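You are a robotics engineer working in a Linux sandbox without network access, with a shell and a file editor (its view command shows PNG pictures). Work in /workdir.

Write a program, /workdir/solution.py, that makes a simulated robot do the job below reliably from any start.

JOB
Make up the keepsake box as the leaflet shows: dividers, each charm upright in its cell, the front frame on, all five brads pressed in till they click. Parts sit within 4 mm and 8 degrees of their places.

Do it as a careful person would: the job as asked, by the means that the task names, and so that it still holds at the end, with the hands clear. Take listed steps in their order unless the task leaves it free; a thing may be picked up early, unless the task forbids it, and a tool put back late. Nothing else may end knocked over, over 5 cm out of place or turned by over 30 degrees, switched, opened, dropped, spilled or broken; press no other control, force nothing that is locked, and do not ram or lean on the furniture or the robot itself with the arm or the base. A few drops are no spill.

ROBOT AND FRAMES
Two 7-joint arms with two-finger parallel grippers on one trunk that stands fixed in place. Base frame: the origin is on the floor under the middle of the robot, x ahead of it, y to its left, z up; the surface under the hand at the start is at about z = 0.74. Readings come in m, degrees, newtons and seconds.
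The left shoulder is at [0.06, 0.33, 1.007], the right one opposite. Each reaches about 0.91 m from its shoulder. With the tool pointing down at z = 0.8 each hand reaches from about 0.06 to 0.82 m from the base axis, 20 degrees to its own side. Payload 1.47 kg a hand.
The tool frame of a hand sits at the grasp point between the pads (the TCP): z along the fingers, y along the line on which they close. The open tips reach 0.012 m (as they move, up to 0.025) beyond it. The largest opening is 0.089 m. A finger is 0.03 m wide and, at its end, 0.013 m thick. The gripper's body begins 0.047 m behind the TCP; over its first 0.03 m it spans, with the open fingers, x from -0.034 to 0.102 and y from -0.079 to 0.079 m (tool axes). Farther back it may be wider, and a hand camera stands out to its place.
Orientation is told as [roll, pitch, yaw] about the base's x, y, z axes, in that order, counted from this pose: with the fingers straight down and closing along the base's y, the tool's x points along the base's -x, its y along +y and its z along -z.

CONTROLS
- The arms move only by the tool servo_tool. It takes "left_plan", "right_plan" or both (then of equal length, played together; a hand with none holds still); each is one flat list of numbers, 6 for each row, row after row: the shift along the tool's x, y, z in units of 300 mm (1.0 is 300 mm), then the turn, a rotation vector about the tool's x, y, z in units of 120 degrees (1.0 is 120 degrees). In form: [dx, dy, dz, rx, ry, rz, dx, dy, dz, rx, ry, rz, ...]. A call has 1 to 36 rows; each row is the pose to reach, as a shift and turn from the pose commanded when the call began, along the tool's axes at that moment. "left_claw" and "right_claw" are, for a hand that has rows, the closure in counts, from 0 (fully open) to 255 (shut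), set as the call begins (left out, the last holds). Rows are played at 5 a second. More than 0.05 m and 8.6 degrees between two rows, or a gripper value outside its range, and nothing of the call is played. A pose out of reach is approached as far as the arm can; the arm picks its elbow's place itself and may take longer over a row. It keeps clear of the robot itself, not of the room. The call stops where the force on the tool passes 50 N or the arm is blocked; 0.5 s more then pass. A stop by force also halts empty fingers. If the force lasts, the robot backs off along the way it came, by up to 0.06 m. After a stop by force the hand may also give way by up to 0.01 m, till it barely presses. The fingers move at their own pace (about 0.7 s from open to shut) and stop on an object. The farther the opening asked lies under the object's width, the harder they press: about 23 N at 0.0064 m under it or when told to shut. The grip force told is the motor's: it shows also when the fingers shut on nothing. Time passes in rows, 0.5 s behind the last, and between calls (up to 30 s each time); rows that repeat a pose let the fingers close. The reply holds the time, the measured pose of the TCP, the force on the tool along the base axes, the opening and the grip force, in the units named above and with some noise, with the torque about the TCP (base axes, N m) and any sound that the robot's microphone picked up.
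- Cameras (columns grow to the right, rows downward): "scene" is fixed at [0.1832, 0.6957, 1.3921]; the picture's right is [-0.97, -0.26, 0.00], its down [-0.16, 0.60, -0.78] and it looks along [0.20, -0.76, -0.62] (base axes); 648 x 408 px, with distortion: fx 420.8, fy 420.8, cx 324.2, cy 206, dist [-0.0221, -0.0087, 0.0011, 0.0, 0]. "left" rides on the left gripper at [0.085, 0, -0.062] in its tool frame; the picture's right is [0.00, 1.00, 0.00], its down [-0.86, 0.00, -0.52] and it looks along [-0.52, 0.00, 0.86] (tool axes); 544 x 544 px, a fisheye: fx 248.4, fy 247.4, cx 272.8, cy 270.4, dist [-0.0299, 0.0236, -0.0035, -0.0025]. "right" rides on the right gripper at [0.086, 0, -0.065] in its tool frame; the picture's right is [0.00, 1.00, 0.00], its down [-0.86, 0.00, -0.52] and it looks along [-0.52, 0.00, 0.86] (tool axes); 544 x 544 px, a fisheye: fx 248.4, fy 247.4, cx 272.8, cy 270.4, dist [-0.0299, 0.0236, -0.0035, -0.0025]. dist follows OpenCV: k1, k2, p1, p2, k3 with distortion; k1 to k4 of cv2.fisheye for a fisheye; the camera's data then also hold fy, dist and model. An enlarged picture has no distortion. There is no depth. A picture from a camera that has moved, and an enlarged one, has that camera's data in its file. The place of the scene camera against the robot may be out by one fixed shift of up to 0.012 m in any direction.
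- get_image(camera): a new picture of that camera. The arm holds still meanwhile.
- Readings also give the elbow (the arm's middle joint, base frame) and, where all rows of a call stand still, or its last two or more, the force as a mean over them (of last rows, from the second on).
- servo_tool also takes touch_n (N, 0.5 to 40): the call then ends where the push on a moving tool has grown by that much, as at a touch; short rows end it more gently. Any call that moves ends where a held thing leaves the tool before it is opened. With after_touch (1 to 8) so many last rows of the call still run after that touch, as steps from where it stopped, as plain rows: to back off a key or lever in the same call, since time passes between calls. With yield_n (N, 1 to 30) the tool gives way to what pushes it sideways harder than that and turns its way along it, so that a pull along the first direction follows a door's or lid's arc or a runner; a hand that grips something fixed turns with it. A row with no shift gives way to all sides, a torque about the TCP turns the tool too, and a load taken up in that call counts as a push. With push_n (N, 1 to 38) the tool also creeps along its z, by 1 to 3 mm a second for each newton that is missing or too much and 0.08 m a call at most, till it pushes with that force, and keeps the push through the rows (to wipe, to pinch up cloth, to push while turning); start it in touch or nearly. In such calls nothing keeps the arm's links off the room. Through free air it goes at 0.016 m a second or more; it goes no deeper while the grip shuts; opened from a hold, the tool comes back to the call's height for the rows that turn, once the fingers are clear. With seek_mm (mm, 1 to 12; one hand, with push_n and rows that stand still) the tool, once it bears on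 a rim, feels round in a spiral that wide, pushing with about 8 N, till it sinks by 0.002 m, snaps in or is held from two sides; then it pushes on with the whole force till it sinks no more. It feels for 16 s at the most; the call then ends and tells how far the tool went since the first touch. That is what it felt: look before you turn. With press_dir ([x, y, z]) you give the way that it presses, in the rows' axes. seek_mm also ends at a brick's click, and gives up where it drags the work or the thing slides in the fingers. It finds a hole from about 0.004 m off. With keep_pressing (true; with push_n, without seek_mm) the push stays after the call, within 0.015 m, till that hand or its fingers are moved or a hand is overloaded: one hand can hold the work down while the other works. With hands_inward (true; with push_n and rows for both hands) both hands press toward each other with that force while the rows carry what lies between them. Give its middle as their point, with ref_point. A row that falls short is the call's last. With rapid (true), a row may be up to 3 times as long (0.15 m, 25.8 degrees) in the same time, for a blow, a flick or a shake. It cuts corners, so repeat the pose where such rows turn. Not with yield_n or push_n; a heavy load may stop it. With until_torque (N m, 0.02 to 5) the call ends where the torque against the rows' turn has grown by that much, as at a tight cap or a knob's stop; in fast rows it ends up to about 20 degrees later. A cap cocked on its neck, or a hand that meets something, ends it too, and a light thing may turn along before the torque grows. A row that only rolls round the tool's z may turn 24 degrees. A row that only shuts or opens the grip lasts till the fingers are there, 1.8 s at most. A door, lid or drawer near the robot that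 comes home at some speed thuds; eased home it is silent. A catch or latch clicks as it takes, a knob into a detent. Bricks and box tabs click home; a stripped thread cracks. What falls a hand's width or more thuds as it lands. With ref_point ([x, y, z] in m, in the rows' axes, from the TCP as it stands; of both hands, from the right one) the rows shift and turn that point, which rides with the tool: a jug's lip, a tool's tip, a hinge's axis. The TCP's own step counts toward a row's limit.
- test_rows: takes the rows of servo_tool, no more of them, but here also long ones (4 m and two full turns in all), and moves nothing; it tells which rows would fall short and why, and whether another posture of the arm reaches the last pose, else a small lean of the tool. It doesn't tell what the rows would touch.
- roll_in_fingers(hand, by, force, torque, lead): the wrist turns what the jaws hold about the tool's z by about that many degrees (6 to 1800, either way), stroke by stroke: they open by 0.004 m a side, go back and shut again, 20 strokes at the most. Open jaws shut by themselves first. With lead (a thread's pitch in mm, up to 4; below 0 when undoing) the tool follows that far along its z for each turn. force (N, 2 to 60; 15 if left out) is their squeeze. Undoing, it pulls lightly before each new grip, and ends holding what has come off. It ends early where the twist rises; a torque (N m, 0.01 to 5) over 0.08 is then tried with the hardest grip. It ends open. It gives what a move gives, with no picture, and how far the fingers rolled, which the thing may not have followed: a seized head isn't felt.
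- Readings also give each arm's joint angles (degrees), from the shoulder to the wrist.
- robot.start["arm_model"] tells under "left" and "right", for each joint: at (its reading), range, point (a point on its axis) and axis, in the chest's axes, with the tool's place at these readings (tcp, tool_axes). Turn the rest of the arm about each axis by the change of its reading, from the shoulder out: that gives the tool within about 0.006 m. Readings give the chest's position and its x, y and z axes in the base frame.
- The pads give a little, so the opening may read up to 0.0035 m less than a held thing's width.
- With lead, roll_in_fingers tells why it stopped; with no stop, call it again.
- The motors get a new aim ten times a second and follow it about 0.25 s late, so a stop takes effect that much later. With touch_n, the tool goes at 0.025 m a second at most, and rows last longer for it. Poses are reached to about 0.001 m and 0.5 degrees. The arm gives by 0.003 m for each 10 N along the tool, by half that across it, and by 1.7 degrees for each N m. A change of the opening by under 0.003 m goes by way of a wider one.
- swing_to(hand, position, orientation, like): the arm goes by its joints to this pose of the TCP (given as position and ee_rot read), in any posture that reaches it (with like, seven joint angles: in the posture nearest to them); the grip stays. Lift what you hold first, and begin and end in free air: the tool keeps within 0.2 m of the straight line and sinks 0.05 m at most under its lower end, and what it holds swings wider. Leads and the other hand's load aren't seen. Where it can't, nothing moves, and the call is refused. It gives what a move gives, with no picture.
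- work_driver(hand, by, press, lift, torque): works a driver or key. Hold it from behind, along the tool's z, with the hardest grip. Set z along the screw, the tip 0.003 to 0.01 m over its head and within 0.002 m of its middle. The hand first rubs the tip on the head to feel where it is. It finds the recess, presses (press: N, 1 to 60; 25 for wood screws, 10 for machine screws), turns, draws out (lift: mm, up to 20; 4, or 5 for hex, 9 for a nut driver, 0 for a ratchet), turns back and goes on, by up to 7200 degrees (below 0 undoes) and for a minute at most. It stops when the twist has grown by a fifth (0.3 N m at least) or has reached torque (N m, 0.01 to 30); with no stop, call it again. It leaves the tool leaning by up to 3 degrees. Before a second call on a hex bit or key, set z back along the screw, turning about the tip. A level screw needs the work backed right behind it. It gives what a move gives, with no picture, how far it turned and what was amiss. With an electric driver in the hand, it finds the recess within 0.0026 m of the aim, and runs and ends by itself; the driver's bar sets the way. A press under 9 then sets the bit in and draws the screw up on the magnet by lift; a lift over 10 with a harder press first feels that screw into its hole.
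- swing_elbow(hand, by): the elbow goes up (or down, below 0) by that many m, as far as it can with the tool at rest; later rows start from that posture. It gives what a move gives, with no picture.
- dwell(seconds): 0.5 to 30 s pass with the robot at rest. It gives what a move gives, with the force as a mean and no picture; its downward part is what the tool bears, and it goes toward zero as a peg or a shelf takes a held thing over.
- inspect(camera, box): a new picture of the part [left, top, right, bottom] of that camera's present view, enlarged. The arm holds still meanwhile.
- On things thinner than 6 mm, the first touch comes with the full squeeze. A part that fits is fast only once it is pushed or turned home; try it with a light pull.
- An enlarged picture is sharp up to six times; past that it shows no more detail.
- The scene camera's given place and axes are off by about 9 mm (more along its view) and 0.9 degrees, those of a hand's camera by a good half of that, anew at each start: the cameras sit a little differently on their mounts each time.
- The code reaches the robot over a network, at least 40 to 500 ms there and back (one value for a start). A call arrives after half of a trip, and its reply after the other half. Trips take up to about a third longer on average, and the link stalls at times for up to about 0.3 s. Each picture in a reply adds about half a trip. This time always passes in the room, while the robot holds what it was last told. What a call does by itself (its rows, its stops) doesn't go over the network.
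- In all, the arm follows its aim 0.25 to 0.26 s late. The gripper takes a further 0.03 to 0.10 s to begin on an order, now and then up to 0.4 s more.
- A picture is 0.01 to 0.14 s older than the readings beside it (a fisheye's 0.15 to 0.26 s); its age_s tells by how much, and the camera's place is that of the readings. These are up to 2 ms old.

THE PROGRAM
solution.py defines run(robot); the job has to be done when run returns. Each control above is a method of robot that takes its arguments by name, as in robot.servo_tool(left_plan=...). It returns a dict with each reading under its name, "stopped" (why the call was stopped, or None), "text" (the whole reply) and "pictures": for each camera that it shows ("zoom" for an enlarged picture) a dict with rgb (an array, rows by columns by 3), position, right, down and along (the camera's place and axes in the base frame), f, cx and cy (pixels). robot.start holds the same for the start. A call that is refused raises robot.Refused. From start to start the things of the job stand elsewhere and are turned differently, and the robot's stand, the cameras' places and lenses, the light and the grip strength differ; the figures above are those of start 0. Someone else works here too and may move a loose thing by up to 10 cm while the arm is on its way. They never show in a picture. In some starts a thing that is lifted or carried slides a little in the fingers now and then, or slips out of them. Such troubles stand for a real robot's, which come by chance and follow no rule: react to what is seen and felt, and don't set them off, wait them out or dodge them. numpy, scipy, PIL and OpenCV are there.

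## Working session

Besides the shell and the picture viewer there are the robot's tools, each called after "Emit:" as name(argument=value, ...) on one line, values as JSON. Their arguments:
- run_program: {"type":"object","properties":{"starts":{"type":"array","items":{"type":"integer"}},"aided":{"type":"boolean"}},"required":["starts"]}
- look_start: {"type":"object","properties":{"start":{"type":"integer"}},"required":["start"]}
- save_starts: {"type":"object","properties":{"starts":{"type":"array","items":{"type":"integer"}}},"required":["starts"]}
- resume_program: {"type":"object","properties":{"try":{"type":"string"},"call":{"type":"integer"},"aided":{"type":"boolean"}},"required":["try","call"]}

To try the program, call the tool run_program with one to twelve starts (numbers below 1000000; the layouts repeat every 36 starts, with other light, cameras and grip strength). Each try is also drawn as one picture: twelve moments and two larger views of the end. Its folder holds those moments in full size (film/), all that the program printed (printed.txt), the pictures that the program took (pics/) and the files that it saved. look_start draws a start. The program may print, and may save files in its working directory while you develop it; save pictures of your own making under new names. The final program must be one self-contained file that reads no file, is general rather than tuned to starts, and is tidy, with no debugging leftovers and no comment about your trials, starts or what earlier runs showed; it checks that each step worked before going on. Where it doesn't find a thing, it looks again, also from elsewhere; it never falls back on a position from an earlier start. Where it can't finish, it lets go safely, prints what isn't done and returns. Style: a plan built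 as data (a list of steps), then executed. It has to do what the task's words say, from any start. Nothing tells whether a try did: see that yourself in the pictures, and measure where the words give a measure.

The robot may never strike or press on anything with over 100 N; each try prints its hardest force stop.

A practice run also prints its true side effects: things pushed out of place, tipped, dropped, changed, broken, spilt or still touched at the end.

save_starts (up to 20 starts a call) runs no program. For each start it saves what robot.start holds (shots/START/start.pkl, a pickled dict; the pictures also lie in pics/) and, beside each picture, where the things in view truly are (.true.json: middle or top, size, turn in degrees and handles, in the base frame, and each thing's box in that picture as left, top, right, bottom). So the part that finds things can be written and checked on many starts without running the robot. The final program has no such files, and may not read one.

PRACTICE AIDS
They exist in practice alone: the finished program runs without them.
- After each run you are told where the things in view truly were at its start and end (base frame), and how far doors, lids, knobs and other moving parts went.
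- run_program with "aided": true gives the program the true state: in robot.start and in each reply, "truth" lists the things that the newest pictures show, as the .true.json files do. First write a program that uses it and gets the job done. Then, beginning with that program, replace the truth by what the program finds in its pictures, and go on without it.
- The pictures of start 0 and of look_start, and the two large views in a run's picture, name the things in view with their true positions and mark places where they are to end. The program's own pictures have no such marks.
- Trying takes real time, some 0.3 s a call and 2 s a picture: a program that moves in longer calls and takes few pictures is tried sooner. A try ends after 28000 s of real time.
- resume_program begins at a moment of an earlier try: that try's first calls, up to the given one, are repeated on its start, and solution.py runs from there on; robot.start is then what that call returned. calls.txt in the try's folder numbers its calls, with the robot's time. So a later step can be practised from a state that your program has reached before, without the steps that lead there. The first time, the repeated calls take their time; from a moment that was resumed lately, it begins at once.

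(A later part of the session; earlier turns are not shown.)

Emit:
run_program(starts=[0,2,4,14,15,16,18,22,27,35])

```text
start 0: the program ran to its end; ended at 2340 s after 1064 calls; force stops 0; side effects: none; picture: runs/018_start0/film.png
truly, at the start (base frame, m): long divider middle [0.299, -0.23, 0.756], turned -90.0 degrees; long divider middle [0.257, -0.23, 0.756], turned -90.0 degrees; short divider middle [0.299, 0.005, 0.756], turned -90.0 degrees; short divider middle [0.257, 0.005, 0.756], turned -90.0 degrees; blue snowflake mount middle [0.657, -0.338, 0.753], turned -46.0 degrees; yellow balloon mount middle [0.365, -0.155, 0.762], turned -90.0 degrees; green bird mount middle [0.496, -0.438, 0.753], turned 26.0 degrees; pink cat mount middle [0.279, -0.363, 0.76], turned 101.0 degrees; red heart mount middle [0.583, -0.25, 0.758], turned 154.0 degrees; cream birdcage mount middle [0.447, -0.326, 0.762], turned -92.0 degrees; teal key mount middle [0.385, -0.431, 0.753], turned 43.0 degrees; purple flower mount middle [0.505, -0.142, 0.762], turned 170.0 degrees; orange camera mount middle [0.359, -0.234, 0.762], turned 76.0 degrees; front frame middle [0.443, 0.248, 0.757], turned -90.0 degrees; brass brad middle [0.281, 0.34, 0.766], turned -90.0 degrees; brass brad middle [0.281, 0.293, 0.766], turned -90.0 degrees
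truly, at the end (base frame, m): long divider middle [0.463, 0.008, 0.761], turned -90.0 degrees; long divider middle [0.414, 0.007, 0.761], turned -90.0 degrees; short divider middle [0.438, 0.036, 0.761], turned 180.0 degrees; short divider middle [0.438, -0.021, 0.761], turned -180.0 degrees; blue snowflake mount middle [0.487, 0.064, 0.767], turned -90.0 degrees; yellow balloon mount middle [0.486, 0.008, 0.767], turned -90.0 degrees; green bird mount middle [0.488, -0.049, 0.767], turned -90.0 degrees; pink cat mount middle [0.439, 0.063, 0.767], turned -90.0 degrees; red heart mount middle [0.437, 0.008, 0.767], turned -90.0 degrees; cream birdcage mount middle [0.438, -0.049, 0.767], turned -90.0 degrees; teal key mount middle [0.388, 0.064, 0.767], turned -90.0 degrees; purple flower mount middle [0.388, 0.008, 0.767], turned 90.0 degrees; orange camera mount middle [0.389, -0.05, 0.767], turned -90.0 degrees; front frame middle [0.438, 0.008, 0.774], turned -90.0 degrees; brass brad middle [0.281, 0.34, 0.766], turned -90.0 degrees; brass brad middle [0.411, 0.061, 0.77], turned -179.0 degrees

start 2: the program ran to its end; ended at 1223 s after 691 calls; force stops 0; side effects: none; picture: runs/018_start2/film.png
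truly, at the start (base frame, m): long divider middle [0.399, -0.33, 0.756], turned -90.0 degrees; long divider middle [0.357, -0.33, 0.756], turned -90.0 degrees; short divider middle [0.399, -0.095, 0.756], turned -90.0 degrees; short divider middle [0.357, -0.095, 0.756], turned -90.0 degrees; blue snowflake mount middle [0.451, -0.526, 0.753], turned 43.0 degrees; yellow balloon mount middle [0.535, -0.315, 0.762], turned -4.0 degrees; green bird mount middle [0.589, -0.512, 0.753], turned 26.0 degrees; pink cat mount middle [0.365, -0.472, 0.758], turned 25.0 degrees; red heart mount middle [0.618, -0.28, 0.762], turned 57.0 degrees; cream birdcage mount middle [0.465, -0.336, 0.762], turned -91.0 degrees; teal key mount middle [0.72, -0.439, 0.753], turned 102.0 degrees; purple flower mount middle [0.553, -0.389, 0.762], turned -90.0 degrees; orange camera mount middle [0.616, -0.394, 0.762], turned -3.0 degrees; front frame middle [0.543, 0.148, 0.757], turned -90.0 degrees; brass brad middle [0.381, 0.24, 0.766], turned -90.0 degrees; brass brad middle [0.381, 0.193, 0.766], turned -90.0 degrees
truly, at the end (base frame, m): long divider middle [0.568, -0.092, 0.761], turned -91.0 degrees; long divider middle [0.519, -0.091, 0.761], turned 89.0 degrees; short divider middle [0.544, -0.063, 0.761], turned -1.0 degrees; short divider middle [0.543, -0.12, 0.761], turned 0.0 degrees; blue snowflake mount middle [0.593, -0.036, 0.767], turned 90.0 degrees; yellow balloon mount middle [0.593, -0.093, 0.767], turned -90.0 degrees; green bird mount middle [0.592, -0.15, 0.767], turned -91.0 degrees; pink cat mount middle [0.544, -0.035, 0.767], turned -90.0 degrees; red heart mount middle [0.544, -0.091, 0.767], turned -91.0 degrees; cream birdcage mount middle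 [0.543, -0.149, 0.767], turned -91.0 degrees; teal key mount middle [0.495, -0.035, 0.767], turned -90.0 degrees; purple flower mount middle [0.494, -0.092, 0.767], turned -91.0 degrees; orange camera mount middle [0.495, -0.149, 0.767], turned -91.0 degrees; front frame middle [0.544, -0.092, 0.774], turned -90.0 degrees; brass brad middle [0.462, 0.003, 0.779], turned -32.0 degrees; brass brad middle [0.625, -0.186, 0.779], turned 180.0 degrees

start 4: the program ran to its end; ended at 1533 s after 745 calls; force stops 0; side effects: none; picture: runs/018_start4/film.png
truly, at the start (base frame, m): long divider middle [0.399, -0.28, 0.756], turned -90.0 degrees; long divider middle [0.357, -0.28, 0.756], turned -90.0 degrees; short divider middle [0.399, -0.045, 0.756], turned -90.0 degrees; short divider middle [0.357, -0.045, 0.756], turned -90.0 degrees; blue snowflake mount middle [0.769, -0.359, 0.753], turned -55.0 degrees; yellow balloon mount middle [0.465, -0.205, 0.762], turned -90.0 degrees; green bird mount middle [0.558, -0.192, 0.762], turned 93.0 degrees; pink cat mount middle [0.38, -0.431, 0.758], turned -107.0 degrees; red heart mount middle [0.642, -0.374, 0.762], turned -33.0 degrees; cream birdcage mount middle [0.465, -0.286, 0.762], turned -91.0 degrees; teal key mount middle [0.565, -0.468, 0.753], turned 72.0 degrees; purple flower mount middle [0.697, -0.476, 0.753], turned -144.0 degrees; orange camera mount middle [0.549, -0.357, 0.762], turned -59.0 degrees; front frame middle [0.543, 0.198, 0.757], turned -90.0 degrees; brass brad middle [0.394, 0.317, 0.751], turned 25.0 degrees; brass brad middle [0.381, 0.243, 0.766], turned -90.0 degrees
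truly, at the end (base frame, m): long divider middle [0.563, -0.043, 0.761], turned -90.0 degrees; long divider middle [0.514, -0.043, 0.761], turned -90.0 degrees; short divider middle [0.538, -0.015, 0.761], turned -180.0 degrees; short divider middle [0.538, -0.072, 0.761], turned 0.0 degrees; blue snowflake mount middle [0.587, 0.013, 0.767], turned -90.0 degrees; yellow balloon mount middle [0.587, -0.043, 0.767], turned -90.0 degrees; green bird mount middle [0.588, -0.1, 0.767], turned -90.0 degrees; pink cat mount middle [0.537, 0.013, 0.767], turned -90.0 degrees; red heart mount middle [0.537, -0.043, 0.767], turned -90.0 degrees; cream birdcage mount middle [0.539, -0.102, 0.767], turned -90.0 degrees; teal key mount middle [0.488, 0.014, 0.767], turned -90.0 degrees; purple flower mount middle [0.49, -0.043, 0.767], turned -88.0 degrees; orange camera mount middle [0.49, -0.102, 0.767], turned -90.0 degrees; front frame middle [0.539, -0.043, 0.774], turned -90.0 degrees; brass brad middle [0.548, 0.135, 0.758], turned -46.0 degrees; brass brad middle [0.456, 0.05, 0.779], turned 63.0 degrees

start 14: the program ran to its end; ended at 748 s after 398 calls; force stops 0; side effects: none; picture: runs/018_start14/film.png
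truly, at the start (base frame, m): long divider middle [0.499, -0.18, 0.756], turned -90.0 degrees; long divider middle [0.457, -0.18, 0.756], turned -90.0 degrees; short divider middle [0.499, 0.055, 0.756], turned -90.0 degrees; short divider middle [0.457, 0.055, 0.756], turned -90.0 degrees; blue snowflake mount middle [0.613, -0.259, 0.762], turned 157.0 degrees; yellow balloon mount middle [0.484, -0.379, 0.753], turned 169.0 degrees; green bird mount middle [0.719, -0.153, 0.762], turned -133.0 degrees; pink cat mount middle [0.782, -0.313, 0.753], turned 80.0 degrees; red heart mount middle [0.637, -0.113, 0.762], turned -178.0 degrees; cream birdcage mount middle [0.894, -0.18, 0.753], turned -154.0 degrees; teal key mount middle [0.562, -0.169, 0.762], turned -115.0 degrees; purple flower mount middle [0.628, -0.409, 0.753], turned 107.0 degrees; orange camera mount middle [0.704, -0.369, 0.753], turned 45.0 degrees; front frame middle [0.643, 0.298, 0.757], turned -90.0 degrees; brass brad middle [0.481, 0.39, 0.766], turned -90.0 degrees; brass brad middle [0.481, 0.343, 0.766], turned -90.0 degrees
truly, at the end (base frame, m): long divider middle [0.665, 0.056, 0.761], turned -91.0 degrees; long divider middle [0.615, 0.056, 0.761], turned 89.0 degrees; short divider middle [0.64, 0.085, 0.761], turned -1.0 degrees; short divider middle [0.64, 0.027, 0.761], turned -1.0 degrees; blue snowflake mount middle [0.69, 0.111, 0.767], turned -90.0 degrees; yellow balloon mount middle [0.69, 0.055, 0.767], turned -90.0 degrees; green bird mount middle [0.687, -0.002, 0.767], turned -91.0 degrees; pink cat mount middle [0.64, 0.112, 0.767], turned -91.0 degrees; red heart mount middle [0.639, 0.057, 0.767], turned -91.0 degrees; cream birdcage mount middle [0.894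, -0.18, 0.753], turned -154.0 degrees; teal key mount middle [0.562, -0.169, 0.762], turned -115.0 degrees; purple flower mount middle [0.628, -0.409, 0.753], turned 107.0 degrees; orange camera mount middle [0.704, -0.369, 0.753], turned 45.0 degrees; front frame middle [0.643, 0.298, 0.757], turned -90.0 degrees; brass brad middle [0.481, 0.39, 0.766], turned -90.0 degrees; brass brad middle [0.481, 0.343, 0.766], turned -90.0 degrees

start 15: the program ran to its end; ended at 2316 s after 1053 calls; force stops 0; side effects: none; picture: runs/018_start15/film.png
truly, at the start (base frame, m): long divider middle [0.299, -0.23, 0.756], turned -90.0 degrees; long divider middle [0.257, -0.23, 0.756], turned -90.0 degrees; short divider middle [0.299, 0.005, 0.756], turned -90.0 degrees; short divider middle [0.257, 0.005, 0.756], turned -90.0 degrees; blue snowflake mount middle [0.327, -0.428, 0.753], turned 139.0 degrees; yellow balloon mount middle [0.455, -0.316, 0.762], turned 95.0 degrees; green bird mount middle [0.515, -0.236, 0.762], turned -86.0 degrees; pink cat mount middle [0.391, -0.267, 0.762], turned 115.0 degrees; red heart mount middle [0.683, -0.34, 0.753], turned 73.0 degrees; cream birdcage mount middle [0.354, -0.141, 0.762], turned -9.0 degrees; teal key mount middle [0.521, -0.367, 0.759], turned -112.0 degrees; purple flower mount middle [0.481, -0.171, 0.762], turned -16.0 degrees; orange camera mount middle [0.484, -0.453, 0.753], turned 63.0 degrees; front frame middle [0.443, 0.248, 0.757], turned -90.0 degrees; brass brad middle [0.318, 0.387, 0.749], turned -107.0 degrees; brass brad middle [0.281, 0.293, 0.766], turned -90.0 degrees
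truly, at the end (base frame, m): long divider middle [0.467, 0.008, 0.761], turned -91.0 degrees; long divider middle [0.418, 0.009, 0.761], turned -91.0 degrees; short divider middle [0.443, 0.037, 0.761], turned 179.0 degrees; short divider middle [0.442, -0.02, 0.761], turned 179.0 degrees; blue snowflake mount middle [0.492, 0.065, 0.767], turned 89.0 degrees; yellow balloon mount middle [0.491, 0.007, 0.767], turned -91.0 degrees; green bird mount middle [0.49, -0.049, 0.767], turned -90.0 degrees; pink cat mount middle [0.444, 0.064, 0.767], turned -91.0 degrees; red heart mount middle [0.443, 0.008, 0.767], turned -91.0 degrees; cream birdcage mount middle [0.442, -0.047, 0.767], turned -91.0 degrees; teal key mount middle [0.396, 0.065, 0.767], turned -91.0 degrees; purple flower mount middle [0.395, 0.008, 0.767], turned -91.0 degrees; orange camera mount middle [0.392, -0.049, 0.767], turned -91.0 degrees; front frame middle [0.442, 0.008, 0.774], turned -91.0 degrees; brass brad middle [0.359, -0.084, 0.779], turned -177.0 degrees; brass brad middle [0.362, 0.104, 0.779], turned 135.0 degrees

start 16: the program ran to its end; ended at 1650 s after 723 calls; force stops 0; side effects: none; picture: runs/018_start16/film.png
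truly, at the start (base frame, m): long divider middle [0.499, -0.23, 0.756], turned -90.0 degrees; long divider middle [0.457, -0.23, 0.756], turned -90.0 degrees; short divider middle [0.499, 0.005, 0.756], turned -90.0 degrees; short divider middle [0.457, 0.005, 0.756], turned -90.0 degrees; blue snowflake mount middle [0.663, -0.264, 0.762], turned -39.0 degrees; yellow balloon mount middle [0.565, -0.155, 0.762], turned -90.0 degrees; green bird mount middle [0.647, -0.179, 0.762], turned -89.0 degrees; pink cat mount middle [0.566, -0.422, 0.753], turned -119.0 degrees; red heart mount middle [0.746, -0.141, 0.762], turned 107.0 degrees; cream birdcage mount middle [0.748, -0.354, 0.762], turned 168.0 degrees; teal key mount middle [0.664, -0.411, 0.753], turned -143.0 degrees; purple flower mount middle [0.485, -0.387, 0.753], turned 163.0 degrees; orange camera mount middle [0.832, -0.268, 0.753], turned 23.0 degrees; front frame middle [0.643, 0.248, 0.757], turned -90.0 degrees; brass brad middle [0.493, 0.357, 0.765], turned 140.0 degrees; brass brad middle [0.481, 0.293, 0.766], turned -90.0 degrees
truly, at the end (base frame, m): long divider middle [0.661, 0.002, 0.761], turned 90.0 degrees; long divider middle [0.611, 0.002, 0.761], turned -90.0 degrees; short divider middle [0.636, 0.031, 0.761], turned 180.0 degrees; short divider middle [0.636, -0.027, 0.761], turned 0.0 degrees; blue snowflake mount middle [0.686, 0.059, 0.767], turned -90.0 degrees; yellow balloon mount middle [0.686, 0.003, 0.767], turned -90.0 degrees; green bird mount middle [0.685, -0.057, 0.767], turned -90.0 degrees; pink cat mount middle [0.635, 0.059, 0.767], turned -90.0 degrees; red heart mount middle [0.639, 0.0, 0.771], turned -89.0 degrees; cream birdcage mount middle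 [0.748, -0.354, 0.762], turned 168.0 degrees; teal key mount middle [0.664, -0.411, 0.753], turned -143.0 degrees; purple flower mount middle [0.485, -0.387, 0.753], turned 163.0 degrees; orange camera mount middle [0.832, -0.268, 0.753], turned 23.0 degrees; front frame middle [0.643, 0.248, 0.757], turned -90.0 degrees; brass brad middle [0.499, 0.413, 0.749], turned 176.0 degrees; brass brad middle [0.481, 0.293, 0.766], turned -90.0 degrees

start 18: the program ran to its end; ended at 1992 s after 863 calls; force stops 0; side effects: none; picture: runs/018_start18/film.png
truly, at the start (base frame, m): long divider middle [0.449, -0.28, 0.756], turned -90.0 degrees; long divider middle [0.407, -0.28, 0.756], turned -90.0 degrees; short divider middle [0.449, -0.045, 0.756], turned -90.0 degrees; short divider middle [0.407, -0.045, 0.756], turned -90.0 degrees; blue snowflake mount middle [0.412, -0.455, 0.753], turned 171.0 degrees; yellow balloon mount middle [0.533, -0.458, 0.753], turned 167.0 degrees; green bird mount middle [0.596, -0.23, 0.762], turned -101.0 degrees; pink cat mount middle [0.567, -0.365, 0.762], turned 92.0 degrees; red heart mount middle [0.715, -0.45, 0.753], turned -126.0 degrees; cream birdcage mount middle [0.513, -0.258, 0.762], turned 0.0 degrees; teal key mount middle [0.665, -0.367, 0.762], turned -88.0 degrees; purple flower mount middle [0.678, -0.208, 0.762], turned 90.0 degrees; orange camera mount middle [0.733, -0.342, 0.758], turned 32.0 degrees; front frame middle [0.593, 0.198, 0.757], turned -90.0 degrees; brass brad middle [0.431, 0.29, 0.766], turned -90.0 degrees; brass brad middle [0.482, 0.247, 0.764], turned 177.0 degrees
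truly, at the end (base frame, m): long divider middle [0.612, -0.047, 0.761], turned -91.0 degrees; long divider middle [0.563, -0.046, 0.761], turned -91.0 degrees; short divider middle [0.588, -0.017, 0.761], turned 179.0 degrees; short divider middle [0.587, -0.075, 0.761], turned -1.0 degrees; blue snowflake mount middle [0.638, 0.01, 0.767], turned 89.0 degrees; yellow balloon mount middle [0.637, -0.046, 0.767], turned -91.0 degrees; green bird mount middle [0.636, -0.103, 0.767], turned -91.0 degrees; pink cat mount middle [0.588, 0.01, 0.767], turned -91.0 degrees; red heart mount middle [0.589, -0.046, 0.767], turned -90.0 degrees; cream birdcage mount middle [0.586, -0.102, 0.767], turned -90.0 degrees; teal key mount middle [0.54, 0.012, 0.767], turned -91.0 degrees; purple flower mount middle [0.539, -0.045, 0.767], turned -91.0 degrees; orange camera mount middle [0.538, -0.104, 0.767], turned -91.0 degrees; front frame middle [0.587, -0.046, 0.774], turned -91.0 degrees; brass brad middle [0.598, -0.225, 0.758], turned -134.0 degrees; brass brad middle [0.482, 0.247, 0.764], turned 177.0 degrees

start 22: the program ran to its end; ended at 1831 s after 903 calls; force stops 0; side effects: none; picture: runs/018_start22/film.png
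truly, at the start (base frame, m): long divider middle [0.349, -0.23, 0.756], turned -90.0 degrees; long divider middle [0.307, -0.23, 0.756], turned -90.0 degrees; short divider middle [0.349, 0.005, 0.756], turned -90.0 degrees; short divider middle [0.307, 0.005, 0.756], turned -90.0 degrees; blue snowflake mount middle [0.346, -0.371, 0.759], turned -79.0 degrees; yellow balloon mount middle [0.41, -0.245, 0.762], turned -120.0 degrees; green bird mount middle [0.417, -0.43, 0.753], turned 165.0 degrees; pink cat mount middle [0.55, -0.441, 0.753], turned 137.0 degrees; red heart mount middle [0.562, -0.213, 0.762], turned 26.0 degrees; cream birdcage mount middle [0.689, -0.286, 0.753], turned 145.0 degrees; teal key mount middle [0.397, -0.147, 0.762], turned -37.0 degrees; purple flower mount middle [0.49, -0.155, 0.762], turned -93.0 degrees; orange camera mount middle [0.465, -0.326, 0.762], turned -96.0 degrees; front frame middle [0.493, 0.248, 0.757], turned -90.0 degrees; brass brad middle [0.331, 0.34, 0.766], turned -90.0 degrees; brass brad middle [0.331, 0.293, 0.766], turned -90.0 degrees
truly, at the end (base frame, m): long divider middle [0.517, 0.0, 0.761], turned -90.0 degrees; long divider middle [0.467, 0.001, 0.761], turned -91.0 degrees; short divider middle [0.492, 0.029, 0.761], turned 180.0 degrees; short divider middle [0.491, -0.028, 0.761], turned 180.0 degrees; blue snowflake mount middle [0.541, 0.058, 0.767], turned 89.0 degrees; yellow balloon mount middle [0.541, 0.001, 0.767], turned -91.0 degrees; green bird mount middle [0.539, -0.056, 0.767], turned -90.0 degrees; pink cat mount middle [0.492, 0.058, 0.767], turned -91.0 degrees; red heart mount middle [0.492, 0.0, 0.767], turned -90.0 degrees; cream birdcage mount middle [0.493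, -0.057, 0.767], turned -90.0 degrees; teal key mount middle [0.443, 0.059, 0.767], turned -91.0 degrees; purple flower mount middle [0.442, 0.001, 0.767], turned 89.0 degrees; orange camera mount middle [0.442, -0.057, 0.767], turned -90.0 degrees; front frame middle [0.492, 0.0, 0.774], turned -90.0 degrees; brass brad middle [0.409, -0.093, 0.779], turned 104.0 degrees; brass brad middle [0.41, 0.095, 0.779], turned -106.0 degrees

start 27: the program ran to its end; ended at 1692 s after 897 calls; force stops 0; side effects: none; picture: runs/018_start27/film.png
truly, at the start (base frame, m): long divider middle [0.499, -0.18, 0.756], turned -90.0 degrees; long divider middle [0.457, -0.18, 0.756], turned -90.0 degrees; short divider middle [0.499, 0.055, 0.756], turned -90.0 degrees; short divider middle [0.457, 0.055, 0.756], turned -90.0 degrees; blue snowflake mount middle [0.676, -0.276, 0.762], turned 74.0 degrees; yellow balloon mount middle [0.714, -0.103, 0.762], turned 66.0 degrees; green bird mount middle [0.812, -0.271, 0.753], turned -108.0 degrees; pink cat mount middle [0.524, -0.32, 0.758], turned -178.0 degrees; red heart mount middle [0.588, -0.394, 0.753], turned -122.0 degrees; cream birdcage mount middle [0.551, -0.206, 0.762], turned -157.0 degrees; teal key mount middle [0.846, -0.355, 0.753], turned -156.0 degrees; purple flower mount middle [0.558, -0.137, 0.762], turned -82.0 degrees; orange camera mount middle [0.704, -0.203, 0.762], turned -87.0 degrees; front frame middle [0.643, 0.298, 0.757], turned -90.0 degrees; brass brad middle [0.481, 0.39, 0.766], turned -90.0 degrees; brass brad middle [0.481, 0.343, 0.766], turned -90.0 degrees
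truly, at the end (base frame, m): long divider middle [0.665, 0.059, 0.761], turned -90.0 degrees; long divider middle [0.616, 0.059, 0.761], turned -90.0 degrees; short divider middle [0.64, 0.087, 0.761], turned 0.0 degrees; short divider middle [0.64, 0.03, 0.761], turned 0.0 degrees; blue snowflake mount middle [0.689, 0.115, 0.767], turned 89.0 degrees; yellow balloon mount middle [0.688, 0.059, 0.767], turned -90.0 degrees; green bird mount middle [0.689, 0.0, 0.767], turned -90.0 degrees; pink cat mount middle [0.642, 0.115, 0.767], turned -90.0 degrees; red heart mount middle [0.641, 0.057, 0.767], turned -90.0 degrees; cream birdcage mount middle [0.64, 0.002, 0.767], turned -90.0 degrees; teal key mount middle [0.592, 0.115, 0.767], turned -90.0 degrees; purple flower mount middle [0.591, 0.059, 0.767], turned 89.0 degrees; orange camera mount middle [0.592, 0.001, 0.767], turned -90.0 degrees; front frame middle [0.64, 0.058, 0.774], turned -90.0 degrees; brass brad middle [0.481, 0.39, 0.766], turned -90.0 degrees; brass brad middle [0.648, 0.234, 0.758], turned 180.0 degrees

start 35: the program ran to its end; ended at 1619 s after 856 calls; force stops 0; side effects: none; picture: runs/018_start35/film.png
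truly, at the start (base frame, m): long divider middle [0.399, -0.23, 0.756], turned -90.0 degrees; long divider middle [0.357, -0.23, 0.756], turned -90.0 degrees; short divider middle [0.399, 0.005, 0.756], turned -90.0 degrees; short divider middle [0.357, 0.005, 0.756], turned -90.0 degrees; blue snowflake mount middle [0.63, -0.429, 0.753], turned -92.0 degrees; yellow balloon mount middle [0.529, -0.415, 0.753], turned -119.0 degrees; green bird mount middle [0.383, -0.377, 0.758], turned 45.0 degrees; pink cat mount middle [0.487, -0.161, 0.762], turned 151.0 degrees; red heart mount middle [0.615, -0.155, 0.762], turned -89.0 degrees; cream birdcage mount middle [0.465, -0.236, 0.762], turned -91.0 degrees; teal key mount middle [0.596, -0.319, 0.762], turned 48.0 degrees; purple flower mount middle [0.75, -0.27, 0.753], turned 176.0 degrees; orange camera mount middle [0.54, -0.236, 0.762], turned -87.0 degrees; front frame middle [0.543, 0.248, 0.757], turned -90.0 degrees; brass brad middle [0.381, 0.34, 0.766], turned -90.0 degrees; brass brad middle [0.395, 0.294, 0.766], turned -18.0 degrees
truly, at the end (base frame, m): long divider middle [0.548, -0.003, 0.761], turned -96.0 degrees; long divider middle [0.5, 0.002, 0.761], turned -96.0 degrees; short divider middle [0.527, 0.027, 0.761], turned 174.0 degrees; short divider middle [0.521, -0.029, 0.761], turned 174.0 degrees; blue snowflake mount middle [0.578, 0.05, 0.767], turned 84.0 degrees; yellow balloon mount middle [0.574, -0.005, 0.767], turned -96.0 degrees; green bird mount middle [0.565, -0.062, 0.767], turned -96.0 degrees; pink cat mount middle [0.53, 0.056, 0.767], turned -96.0 degrees; red heart mount middle [0.524, -0.002, 0.767], turned -96.0 degrees; cream birdcage mount middle [0.518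, -0.058, 0.767], turned -96.0 degrees; teal key mount middle [0.481, 0.061, 0.767], turned -96.0 degrees; purple flower mount middle [0.477, 0.005, 0.767], turned 84.0 degrees; orange camera mount middle [0.47, -0.054, 0.767], turned -96.0 degrees; front frame middle [0.523, -0.001, 0.774], turned -96.0 degrees; brass brad middle [0.381, 0.34, 0.766], turned -90.0 degrees; brass brad middle [0.395, 0.294, 0.766], turned -18.0 degrees
```

```bash
cd /workdir; ls; ls runs | tail -30; wc -l src/*; for s in 0 2 4 14 15 16 18 22 27 35; do echo "=== $s"; grep -E '!!|hand_over|drag' runs/018_start$s/log.txt | cut -c1-220; done
```

```text
dev
pics
runs
shots
solution.py
src
src_v1
start0
view
012_start4
012_start5
012_start9
013_start0
014_start0
015_start0
015_start1
015_start2
015_start3
015_start4
015_start5
016_start0
017_start10
017_start11
017_start12
017_start13
017_start6
017_start7
017_start8
017_start9
018_start0
018_start14
018_start15
018_start16
018_start18
018_start2
018_start22
018_start27
018_start35
018_start4
   124 src/a_base.py
    99 src/b_camera.py
   118 src/c_arm.py
   142 src/d_hand.py
   224 src/e_shapes.py
   118 src/f1_vision.py
   304 src/f2_parts.py
    41 src/f3_kinds.py
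    95 src/g_room.py
   116 src/h_planner.py
   265 src/i_bench.py
   294 src/j_handling.py
   173 src/k_job.py
  2113 total
=== 0
 424.2 c253  !!PRINT bird charm: the bird charm slipped out of the fingers
 482.0 c288    !!DROP cat charm (-159.1 -363.8 52.3 h-169.6 l15.0)
 484.8 c290  !!PRINT cat charm: the cat charm slipped out of the fingers
 607.2 c330   hand_over 
 736.7 c398  !!PRINT key charm: the key charm slipped out of the fingers
 772.6 c417  !!PRINT key charm: the key charm slipped out of the fingers
1159.5 c548  !!PRINT front frame: the front frame slipped out of the fingers
1288.5 c616    !!DROP flower brad (-1.3 182.5 72.3 h30.7 l88.9)
1291.3 c618  !!PRINT flower brad: the flower brad slipped out of the fingers
1457.1 c700  !!PRINT near left brad: the brass brad slipped out of the fingers
1493.7 c719    !!DROP brass brad (-46.2 64.6 63.7 h-114.6 l90.1)
1496.3 c721  !!PRINT near left brad: the brass brad slipped out of the fingers
1554.9 c744   drag 
1806.5 c853   drag 
1850.9 c862  !!PRINT near left brad: the brass brad has not come to its place
2121.7 c976  !!PRINT near left brad: the brass brad is nowhere to be seen
2340.2 c1064 !!PRINT near left brad: the brass brad is nowhere to be seen
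2340.2 c1064 !!PRINT Not done: near left brad, near right brad, check the whole box, clear the hands
2340.2 c1064 !!END cpu 867 pictures 335 done 20/24
=== 2
 386.5 c233   !!DROP balloon charm (50.0 -19.5 58.1 h7.1 l0.2)
 389.0 c235  !!PRINT balloon charm: the balloon charm slipped out of the fingers
 451.4 c273    !!DROP bird charm (45.1 -418.2 46.8 h115.9 l0.2)
 454.2 c275  !!PRINT bird charm: the bird charm slipped out of the fingers
 638.9 c381   !!DROP flower charm (-8.4 -95.1 58.5 h179.9 l0.1)
 641.5 c383  !!PRINT flower charm: the flower charm slipped out of the fingers
 689.0 c406  !!PRINT flower charm: the fingers met something on their way to the flower charm
 779.1 c454  !!PRINT front frame: the front frame slipped out of the fingers
 807.6 c474   !!DROP front frame (0.5 0.3 69.9 h0.1 l0.3)
 810.8 c476  !!PRINT front frame: the front frame slipped out of the fingers
 843.6 c497  !!PRINT front frame: the front frame slipped out of the fingers
1222.8 c691  !!END cpu 277 pictures 209 done 24/24
=== 4
 658.9 c354  !!PRINT flower charm: the fingers met something on their way to the flower charm
 983.2 c513  !!PRINT near left brad: the box does not stay in place
1141.5 c580  !!PRINT near right brad: the fingers did not close on the brass brad
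1185.6 c604  !!PRINT near right brad: the fingers did not close on the brass brad
1315.8 c652  !!PRINT near right brad: the brass brad slipped out of the fingers
1419.4 c696   !!DROP brass brad (-79.7 -93.6 36.5 h-45.5 l0.2)
1421.9 c698  !!PRINT near right brad: the brass brad slipped out of the fingers
1491.5 c732  !!PRINT near right brad: the front frame is not where it was taken to be
1532.9 c745  !!PRINT Not done: near right brad, check the whole box, clear the hands
1532.9 c745  !!END cpu 399 pictures 224 done 21/24
=== 14
 308.2 c162   !!DROP long divider (-38.6 -33.9 59.9 h0.0 l0.1)
 310.9 c164  !!PRINT near long divider: the long divider slipped out of the fingers
 469.4 c256   !!DROP snowflake charm (-22.5 -314.4 54.5 h67.5 l0.1)
 472.2 c258  !!PRINT snowflake charm: the snowflake charm slipped out of the fingers
 619.6 c328    !!DROP cat charm (112.8 -314.7 49.9 h134.0 l3.5)
 622.4 c330  !!PRINT cat charm: the cat charm slipped out of the fingers
 745.8 c398  !!PRINT birdcage charm: there is no clear way for the arm
 745.8 c398  !!PRINT birdcage charm: there is no clear way for the arm
 745.8 c398  !!PRINT birdcage charm: there is no clear way for the arm
 745.8 c398  !!PRINT birdcage charm: there is no clear way for the arm
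 745.8 c398  !!PRINT birdcage charm: there is no clear way for the arm
 745.8 c398  !!PRINT Not done: birdcage charm, key charm, flower charm, camera charm, check the dividers and charms, front frame, flower brad, far left brad, far right brad, near left brad, near right brad, check the who
 745.8 c398  !!END cpu 275 pictures 130 done 11/24
=== 15
 344.4 c202   !!DROP short divider (-16.0 -27.9 57.8 h8.1 l0.1)
 346.7 c204  !!PRINT right short divider: the short divider slipped out of the fingers
 440.8 c261  !!PRINT snowflake charm: the fingers did not close on the snowflake charm
 472.0 c279   !!DROP snowflake charm (48.5 -231.3 53.7 h-161.1 l4.6)
 474.6 c281  !!PRINT snowflake charm: the snowflake charm slipped out of the fingers
 522.2 c299   hand_over 
 695.2 c396   !!DROP heart charm (94.9 -266.1 47.4 h129.9 l0.7)
 698.1 c398  !!PRINT heart charm: the heart charm slipped out of the fingers
 929.0 c522   !!DROP front frame (5.5 33.2 68.6 h0.1 l0.4)
 931.6 c524  !!PRINT front frame: the front frame slipped out of the fingers
1012.0 c570   !!DROP flower brad (-3.6 112.7 85.9 h30.4 l0.1)
1014.5 c572  !!PRINT flower brad: the flower brad slipped out of the fingers
1209.1 c655   !!DROP brass brad (57.0 104.7 87.9 h-157.6 l0.4)
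1212.1 c657  !!PRINT far left brad: the brass brad slipped out of the fingers
1360.3 c725   !!DROP brass brad (80.8 -94.4 87.4 h75.0 l0.0)
1362.9 c727  !!PRINT far right brad: the brass brad slipped out of the fingers
1452.2 c774   drag 
1659.2 c869  !!PRINT check the whole box: out of place: birdcage charm
1692.0 c875   drag 
1768.3 c901   drag 
1945.8 c943   drag 
1969.0 c950  !!PRINT birdcage charm: the birdcage charm has not come to its place
2019.9 c969   drag 
2093.6 c995   drag 
2315.6 c1053 !!END cpu 817 pictures 298 done 24/24
=== 16
 286.8 c176  !!PRINT left short divider: the short divider does not sit right
 530.0 c304   !!DROP heart charm (8.6 -6.2 58.3 h-8.0 l0.4)
 532.6 c306  !!PRINT heart charm: the heart charm slipped out of the fingers
 582.2 c326   drag 
 636.3 c352   drag 
 707.5 c378   drag 
 776.7 c404   drag 
 790.3 c411  !!PRINT heart charm: the heart charm has not come to its place
 840.0 c430   drag 
 907.2 c456   drag 
 972.3 c482   drag 
1061.5 c508   drag 
1094.3 c515  !!PRINT heart charm: the heart charm has not come to its place
1144.0 c534   drag 
1210.6 c560   drag 
1275.5 c586   drag 
1360.8 c612   drag 
1392.5 c619  !!PRINT heart charm: the heart charm has not come to its place
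1434.5 c638   drag 
1486.9 c664   drag 
1565.2 c690   drag 
1632.6 c716   drag 
1649.6 c723  !!PRINT heart charm: the heart charm has not come to its place
1649.6 c723  !!PRINT Not done: heart charm, birdcage charm, key charm, flower charm, camera charm, check the dividers and charms, front frame, flower brad, far left brad, far right brad, near left brad, near right brad, 
1649.6 c723  !!END cpu 706 pictures 216 done 10/24
=== 18
 323.5 c170   !!DROP short divider (-135.5 0.8 54.6 h97.6 l0.1)
 326.6 c172  !!PRINT left short divider: the short divider slipped out of the fingers
 585.1 c296  !!PRINT cat charm: the fingers did not close on the cat charm
 696.0 c350   !!DROP birdcage charm (0.2 -56.9 58.7 h0.3 l0.2)
 699.5 c352  !!PRINT birdcage charm: the birdcage charm slipped out of the fingers
 753.8 c374  !!PRINT birdcage charm: the birdcage charm does not sit right
 867.8 c418   !!DROP flower charm (-35.7 -10.9 58.2 h14.9 l0.3)
 870.9 c420  !!PRINT flower charm: the flower charm slipped out of the fingers
 936.2 c442  !!PRINT flower charm: the flower charm slipped out of the fingers
1072.1 c505   !!DROP front frame (1.4 -1.4 73.3 h-0.1 l0.2)
1075.4 c507  !!PRINT front frame: the front frame slipped out of the fingers
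1294.9 c611   !!DROP brass brad (-84.0 94.0 88.6 h-75.2 l0.5)
1298.0 c613  !!PRINT near left brad: the brass brad slipped out of the fingers
1528.9 c704  !!PRINT near left brad: the box does not stay in place
1671.5 c753  !!PRINT near left brad: the box does not stay in place
1810.4 c802  !!PRINT near left brad: the box does not stay in place
1951.7 c851  !!PRINT near left brad: the box does not stay in place
1991.5 c863  !!PRINT Not done: near left brad, near right brad, check the whole box, clear the hands
1991.5 c863  !!END cpu 538 pictures 266 done 20/24
=== 22
 355.1 c194  !!PRINT left short divider: the short divider does not sit right
 376.0 c202   !!DROP short divider (-0.9 27.8 58.5 h-179.9 l0.2)
 378.7 c204  !!PRINT left short divider: the short divider slipped out of the fingers
 431.6 c227   hand_over 
 588.2 c310   !!DROP balloon charm (6.5 -133.8 57.6 h-13.7 l0.2)
 591.1 c312  !!PRINT balloon charm: the balloon charm slipped out of the fingers
 636.5 c329   drag 
 710.6 c355   hand_over 
 774.5 c389  !!PRINT balloon charm: the balloon charm does not sit right
 944.3 c466   !!DROP birdcage charm (113.5 -193.9 50.6 h152.7 l0.6)
 947.2 c468  !!PRINT birdcage charm: the birdcage charm slipped out of the fingers
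 986.0 c491  !!PRINT birdcage charm: the fingers met something on their way to the birdcage charm
1068.5 c534   !!DROP flower charm (-0.9 -144.6 54.6 h-166.2 l0.2)
1071.4 c536  !!PRINT flower charm: the flower charm slipped out of the fingers
1152.4 c582  !!PRINT camera charm: the fingers did not close on the camera charm
1186.1 c600   !!DROP camera charm (-51.2 -58.2 63.4 h0.3 l0.2)
1189.1 c602  !!PRINT camera charm: the camera charm slipped out of the fingers
1301.7 c659   !!DROP front frame (4.4 35.7 69.6 h0.5 l0.5)
1304.6 c661  !!PRINT front frame: the front frame slipped out of the fingers
1437.9 c732   !!DROP brass brad (15.3 122.2 86.0 h112.5 l2.2)
1441.2 c734  !!PRINT far left brad: the brass brad slipped out of the fingers
1470.8 c751   drag 
1830.6 c903  !!END cpu 366 pictures 260 done 24/24
=== 27
 495.4 c288   !!DROP bird charm (49.0 -57.1 60.3 h-0.1 l0.2)
 498.2 c290  !!PRINT bird charm: the bird charm slipped out of the fingers
 764.6 c431   !!DROP front frame (0.9 0.0 73.2 h-0.1 l0.1)
 767.2 c433  !!PRINT front frame: the front frame slipped out of the fingers
 862.9 c479   !!DROP brass brad (-82.3 163.7 79.8 h63.1 l5.3)
 865.3 c481  !!PRINT far left brad: the brass brad slipped out of the fingers
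1009.9 c547  !!PRINT far left brad: the front frame is not where it was taken to be
1119.7 c578   !!DROP brass brad (-130.4 263.4 77.6 h-8.6 l0.9)
1123.8 c580  !!PRINT far right brad: the brass brad slipped out of the fingers
1279.6 c668  !!PRINT far right brad: the brass brad has not come to its place
1415.7 c744  !!PRINT far right brad: the brass brad has not come to its place
1553.7 c820  !!PRINT far right brad: the brass brad has not come to its place
1692.1 c897  !!PRINT far right brad: the brass brad has not come to its place
1692.1 c897  !!PRINT Not done: far right brad, near left brad, near right brad, check the whole box, clear the hands
1692.1 c897  !!END cpu 439 pictures 247 done 19/24
=== 35
 493.0 c284   !!DROP heart charm (20.9 -28.0 55.4 h0.6 l0.2)
 495.7 c286  !!PRINT heart charm: the heart charm slipped out of the fingers
 588.5 c342  !!PRINT key charm: the key charm slipped out of the fingers
 619.2 c362  !!PRINT key charm: the key charm slipped out of the fingers
 860.0 c481   !!DROP flower brad (73.3 21.0 87.9 h150.0 l7.5)
 862.8 c483  !!PRINT flower brad: the flower brad slipped out of the fingers
 884.4 c500   drag 
 931.1 c523   drag 
 976.2 c546   drag 
1017.9 c569   drag 
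1059.6 c580  !!PRINT flower brad: the flower brad has not come to its place
1085.9 c596   drag 
1137.3 c619   drag 
1188.6 c642   drag 
1235.9 c665   drag 
1255.9 c672  !!PRINT flower brad: the flower brad has not come to its place
1281.7 c688   drag 
1325.9 c711   drag 
1371.3 c734   drag 
1416.7 c757   drag 
1436.5 c764  !!PRINT flower brad: the flower brad has not come to its place
1462.4 c780   drag 
1513.0 c803   drag 
1557.7 c826   drag 
1600.3 c849   drag 
1619.0 c856  !!PRINT flower brad: the flower brad has not come to its place
1619.0 c856  !!PRINT Not done: flower brad, far left brad, far right brad, near left brad, near right brad, check the whole box, clear the hands
1619.0 c856  !!END cpu 420 pictures 249 done 17/24
```

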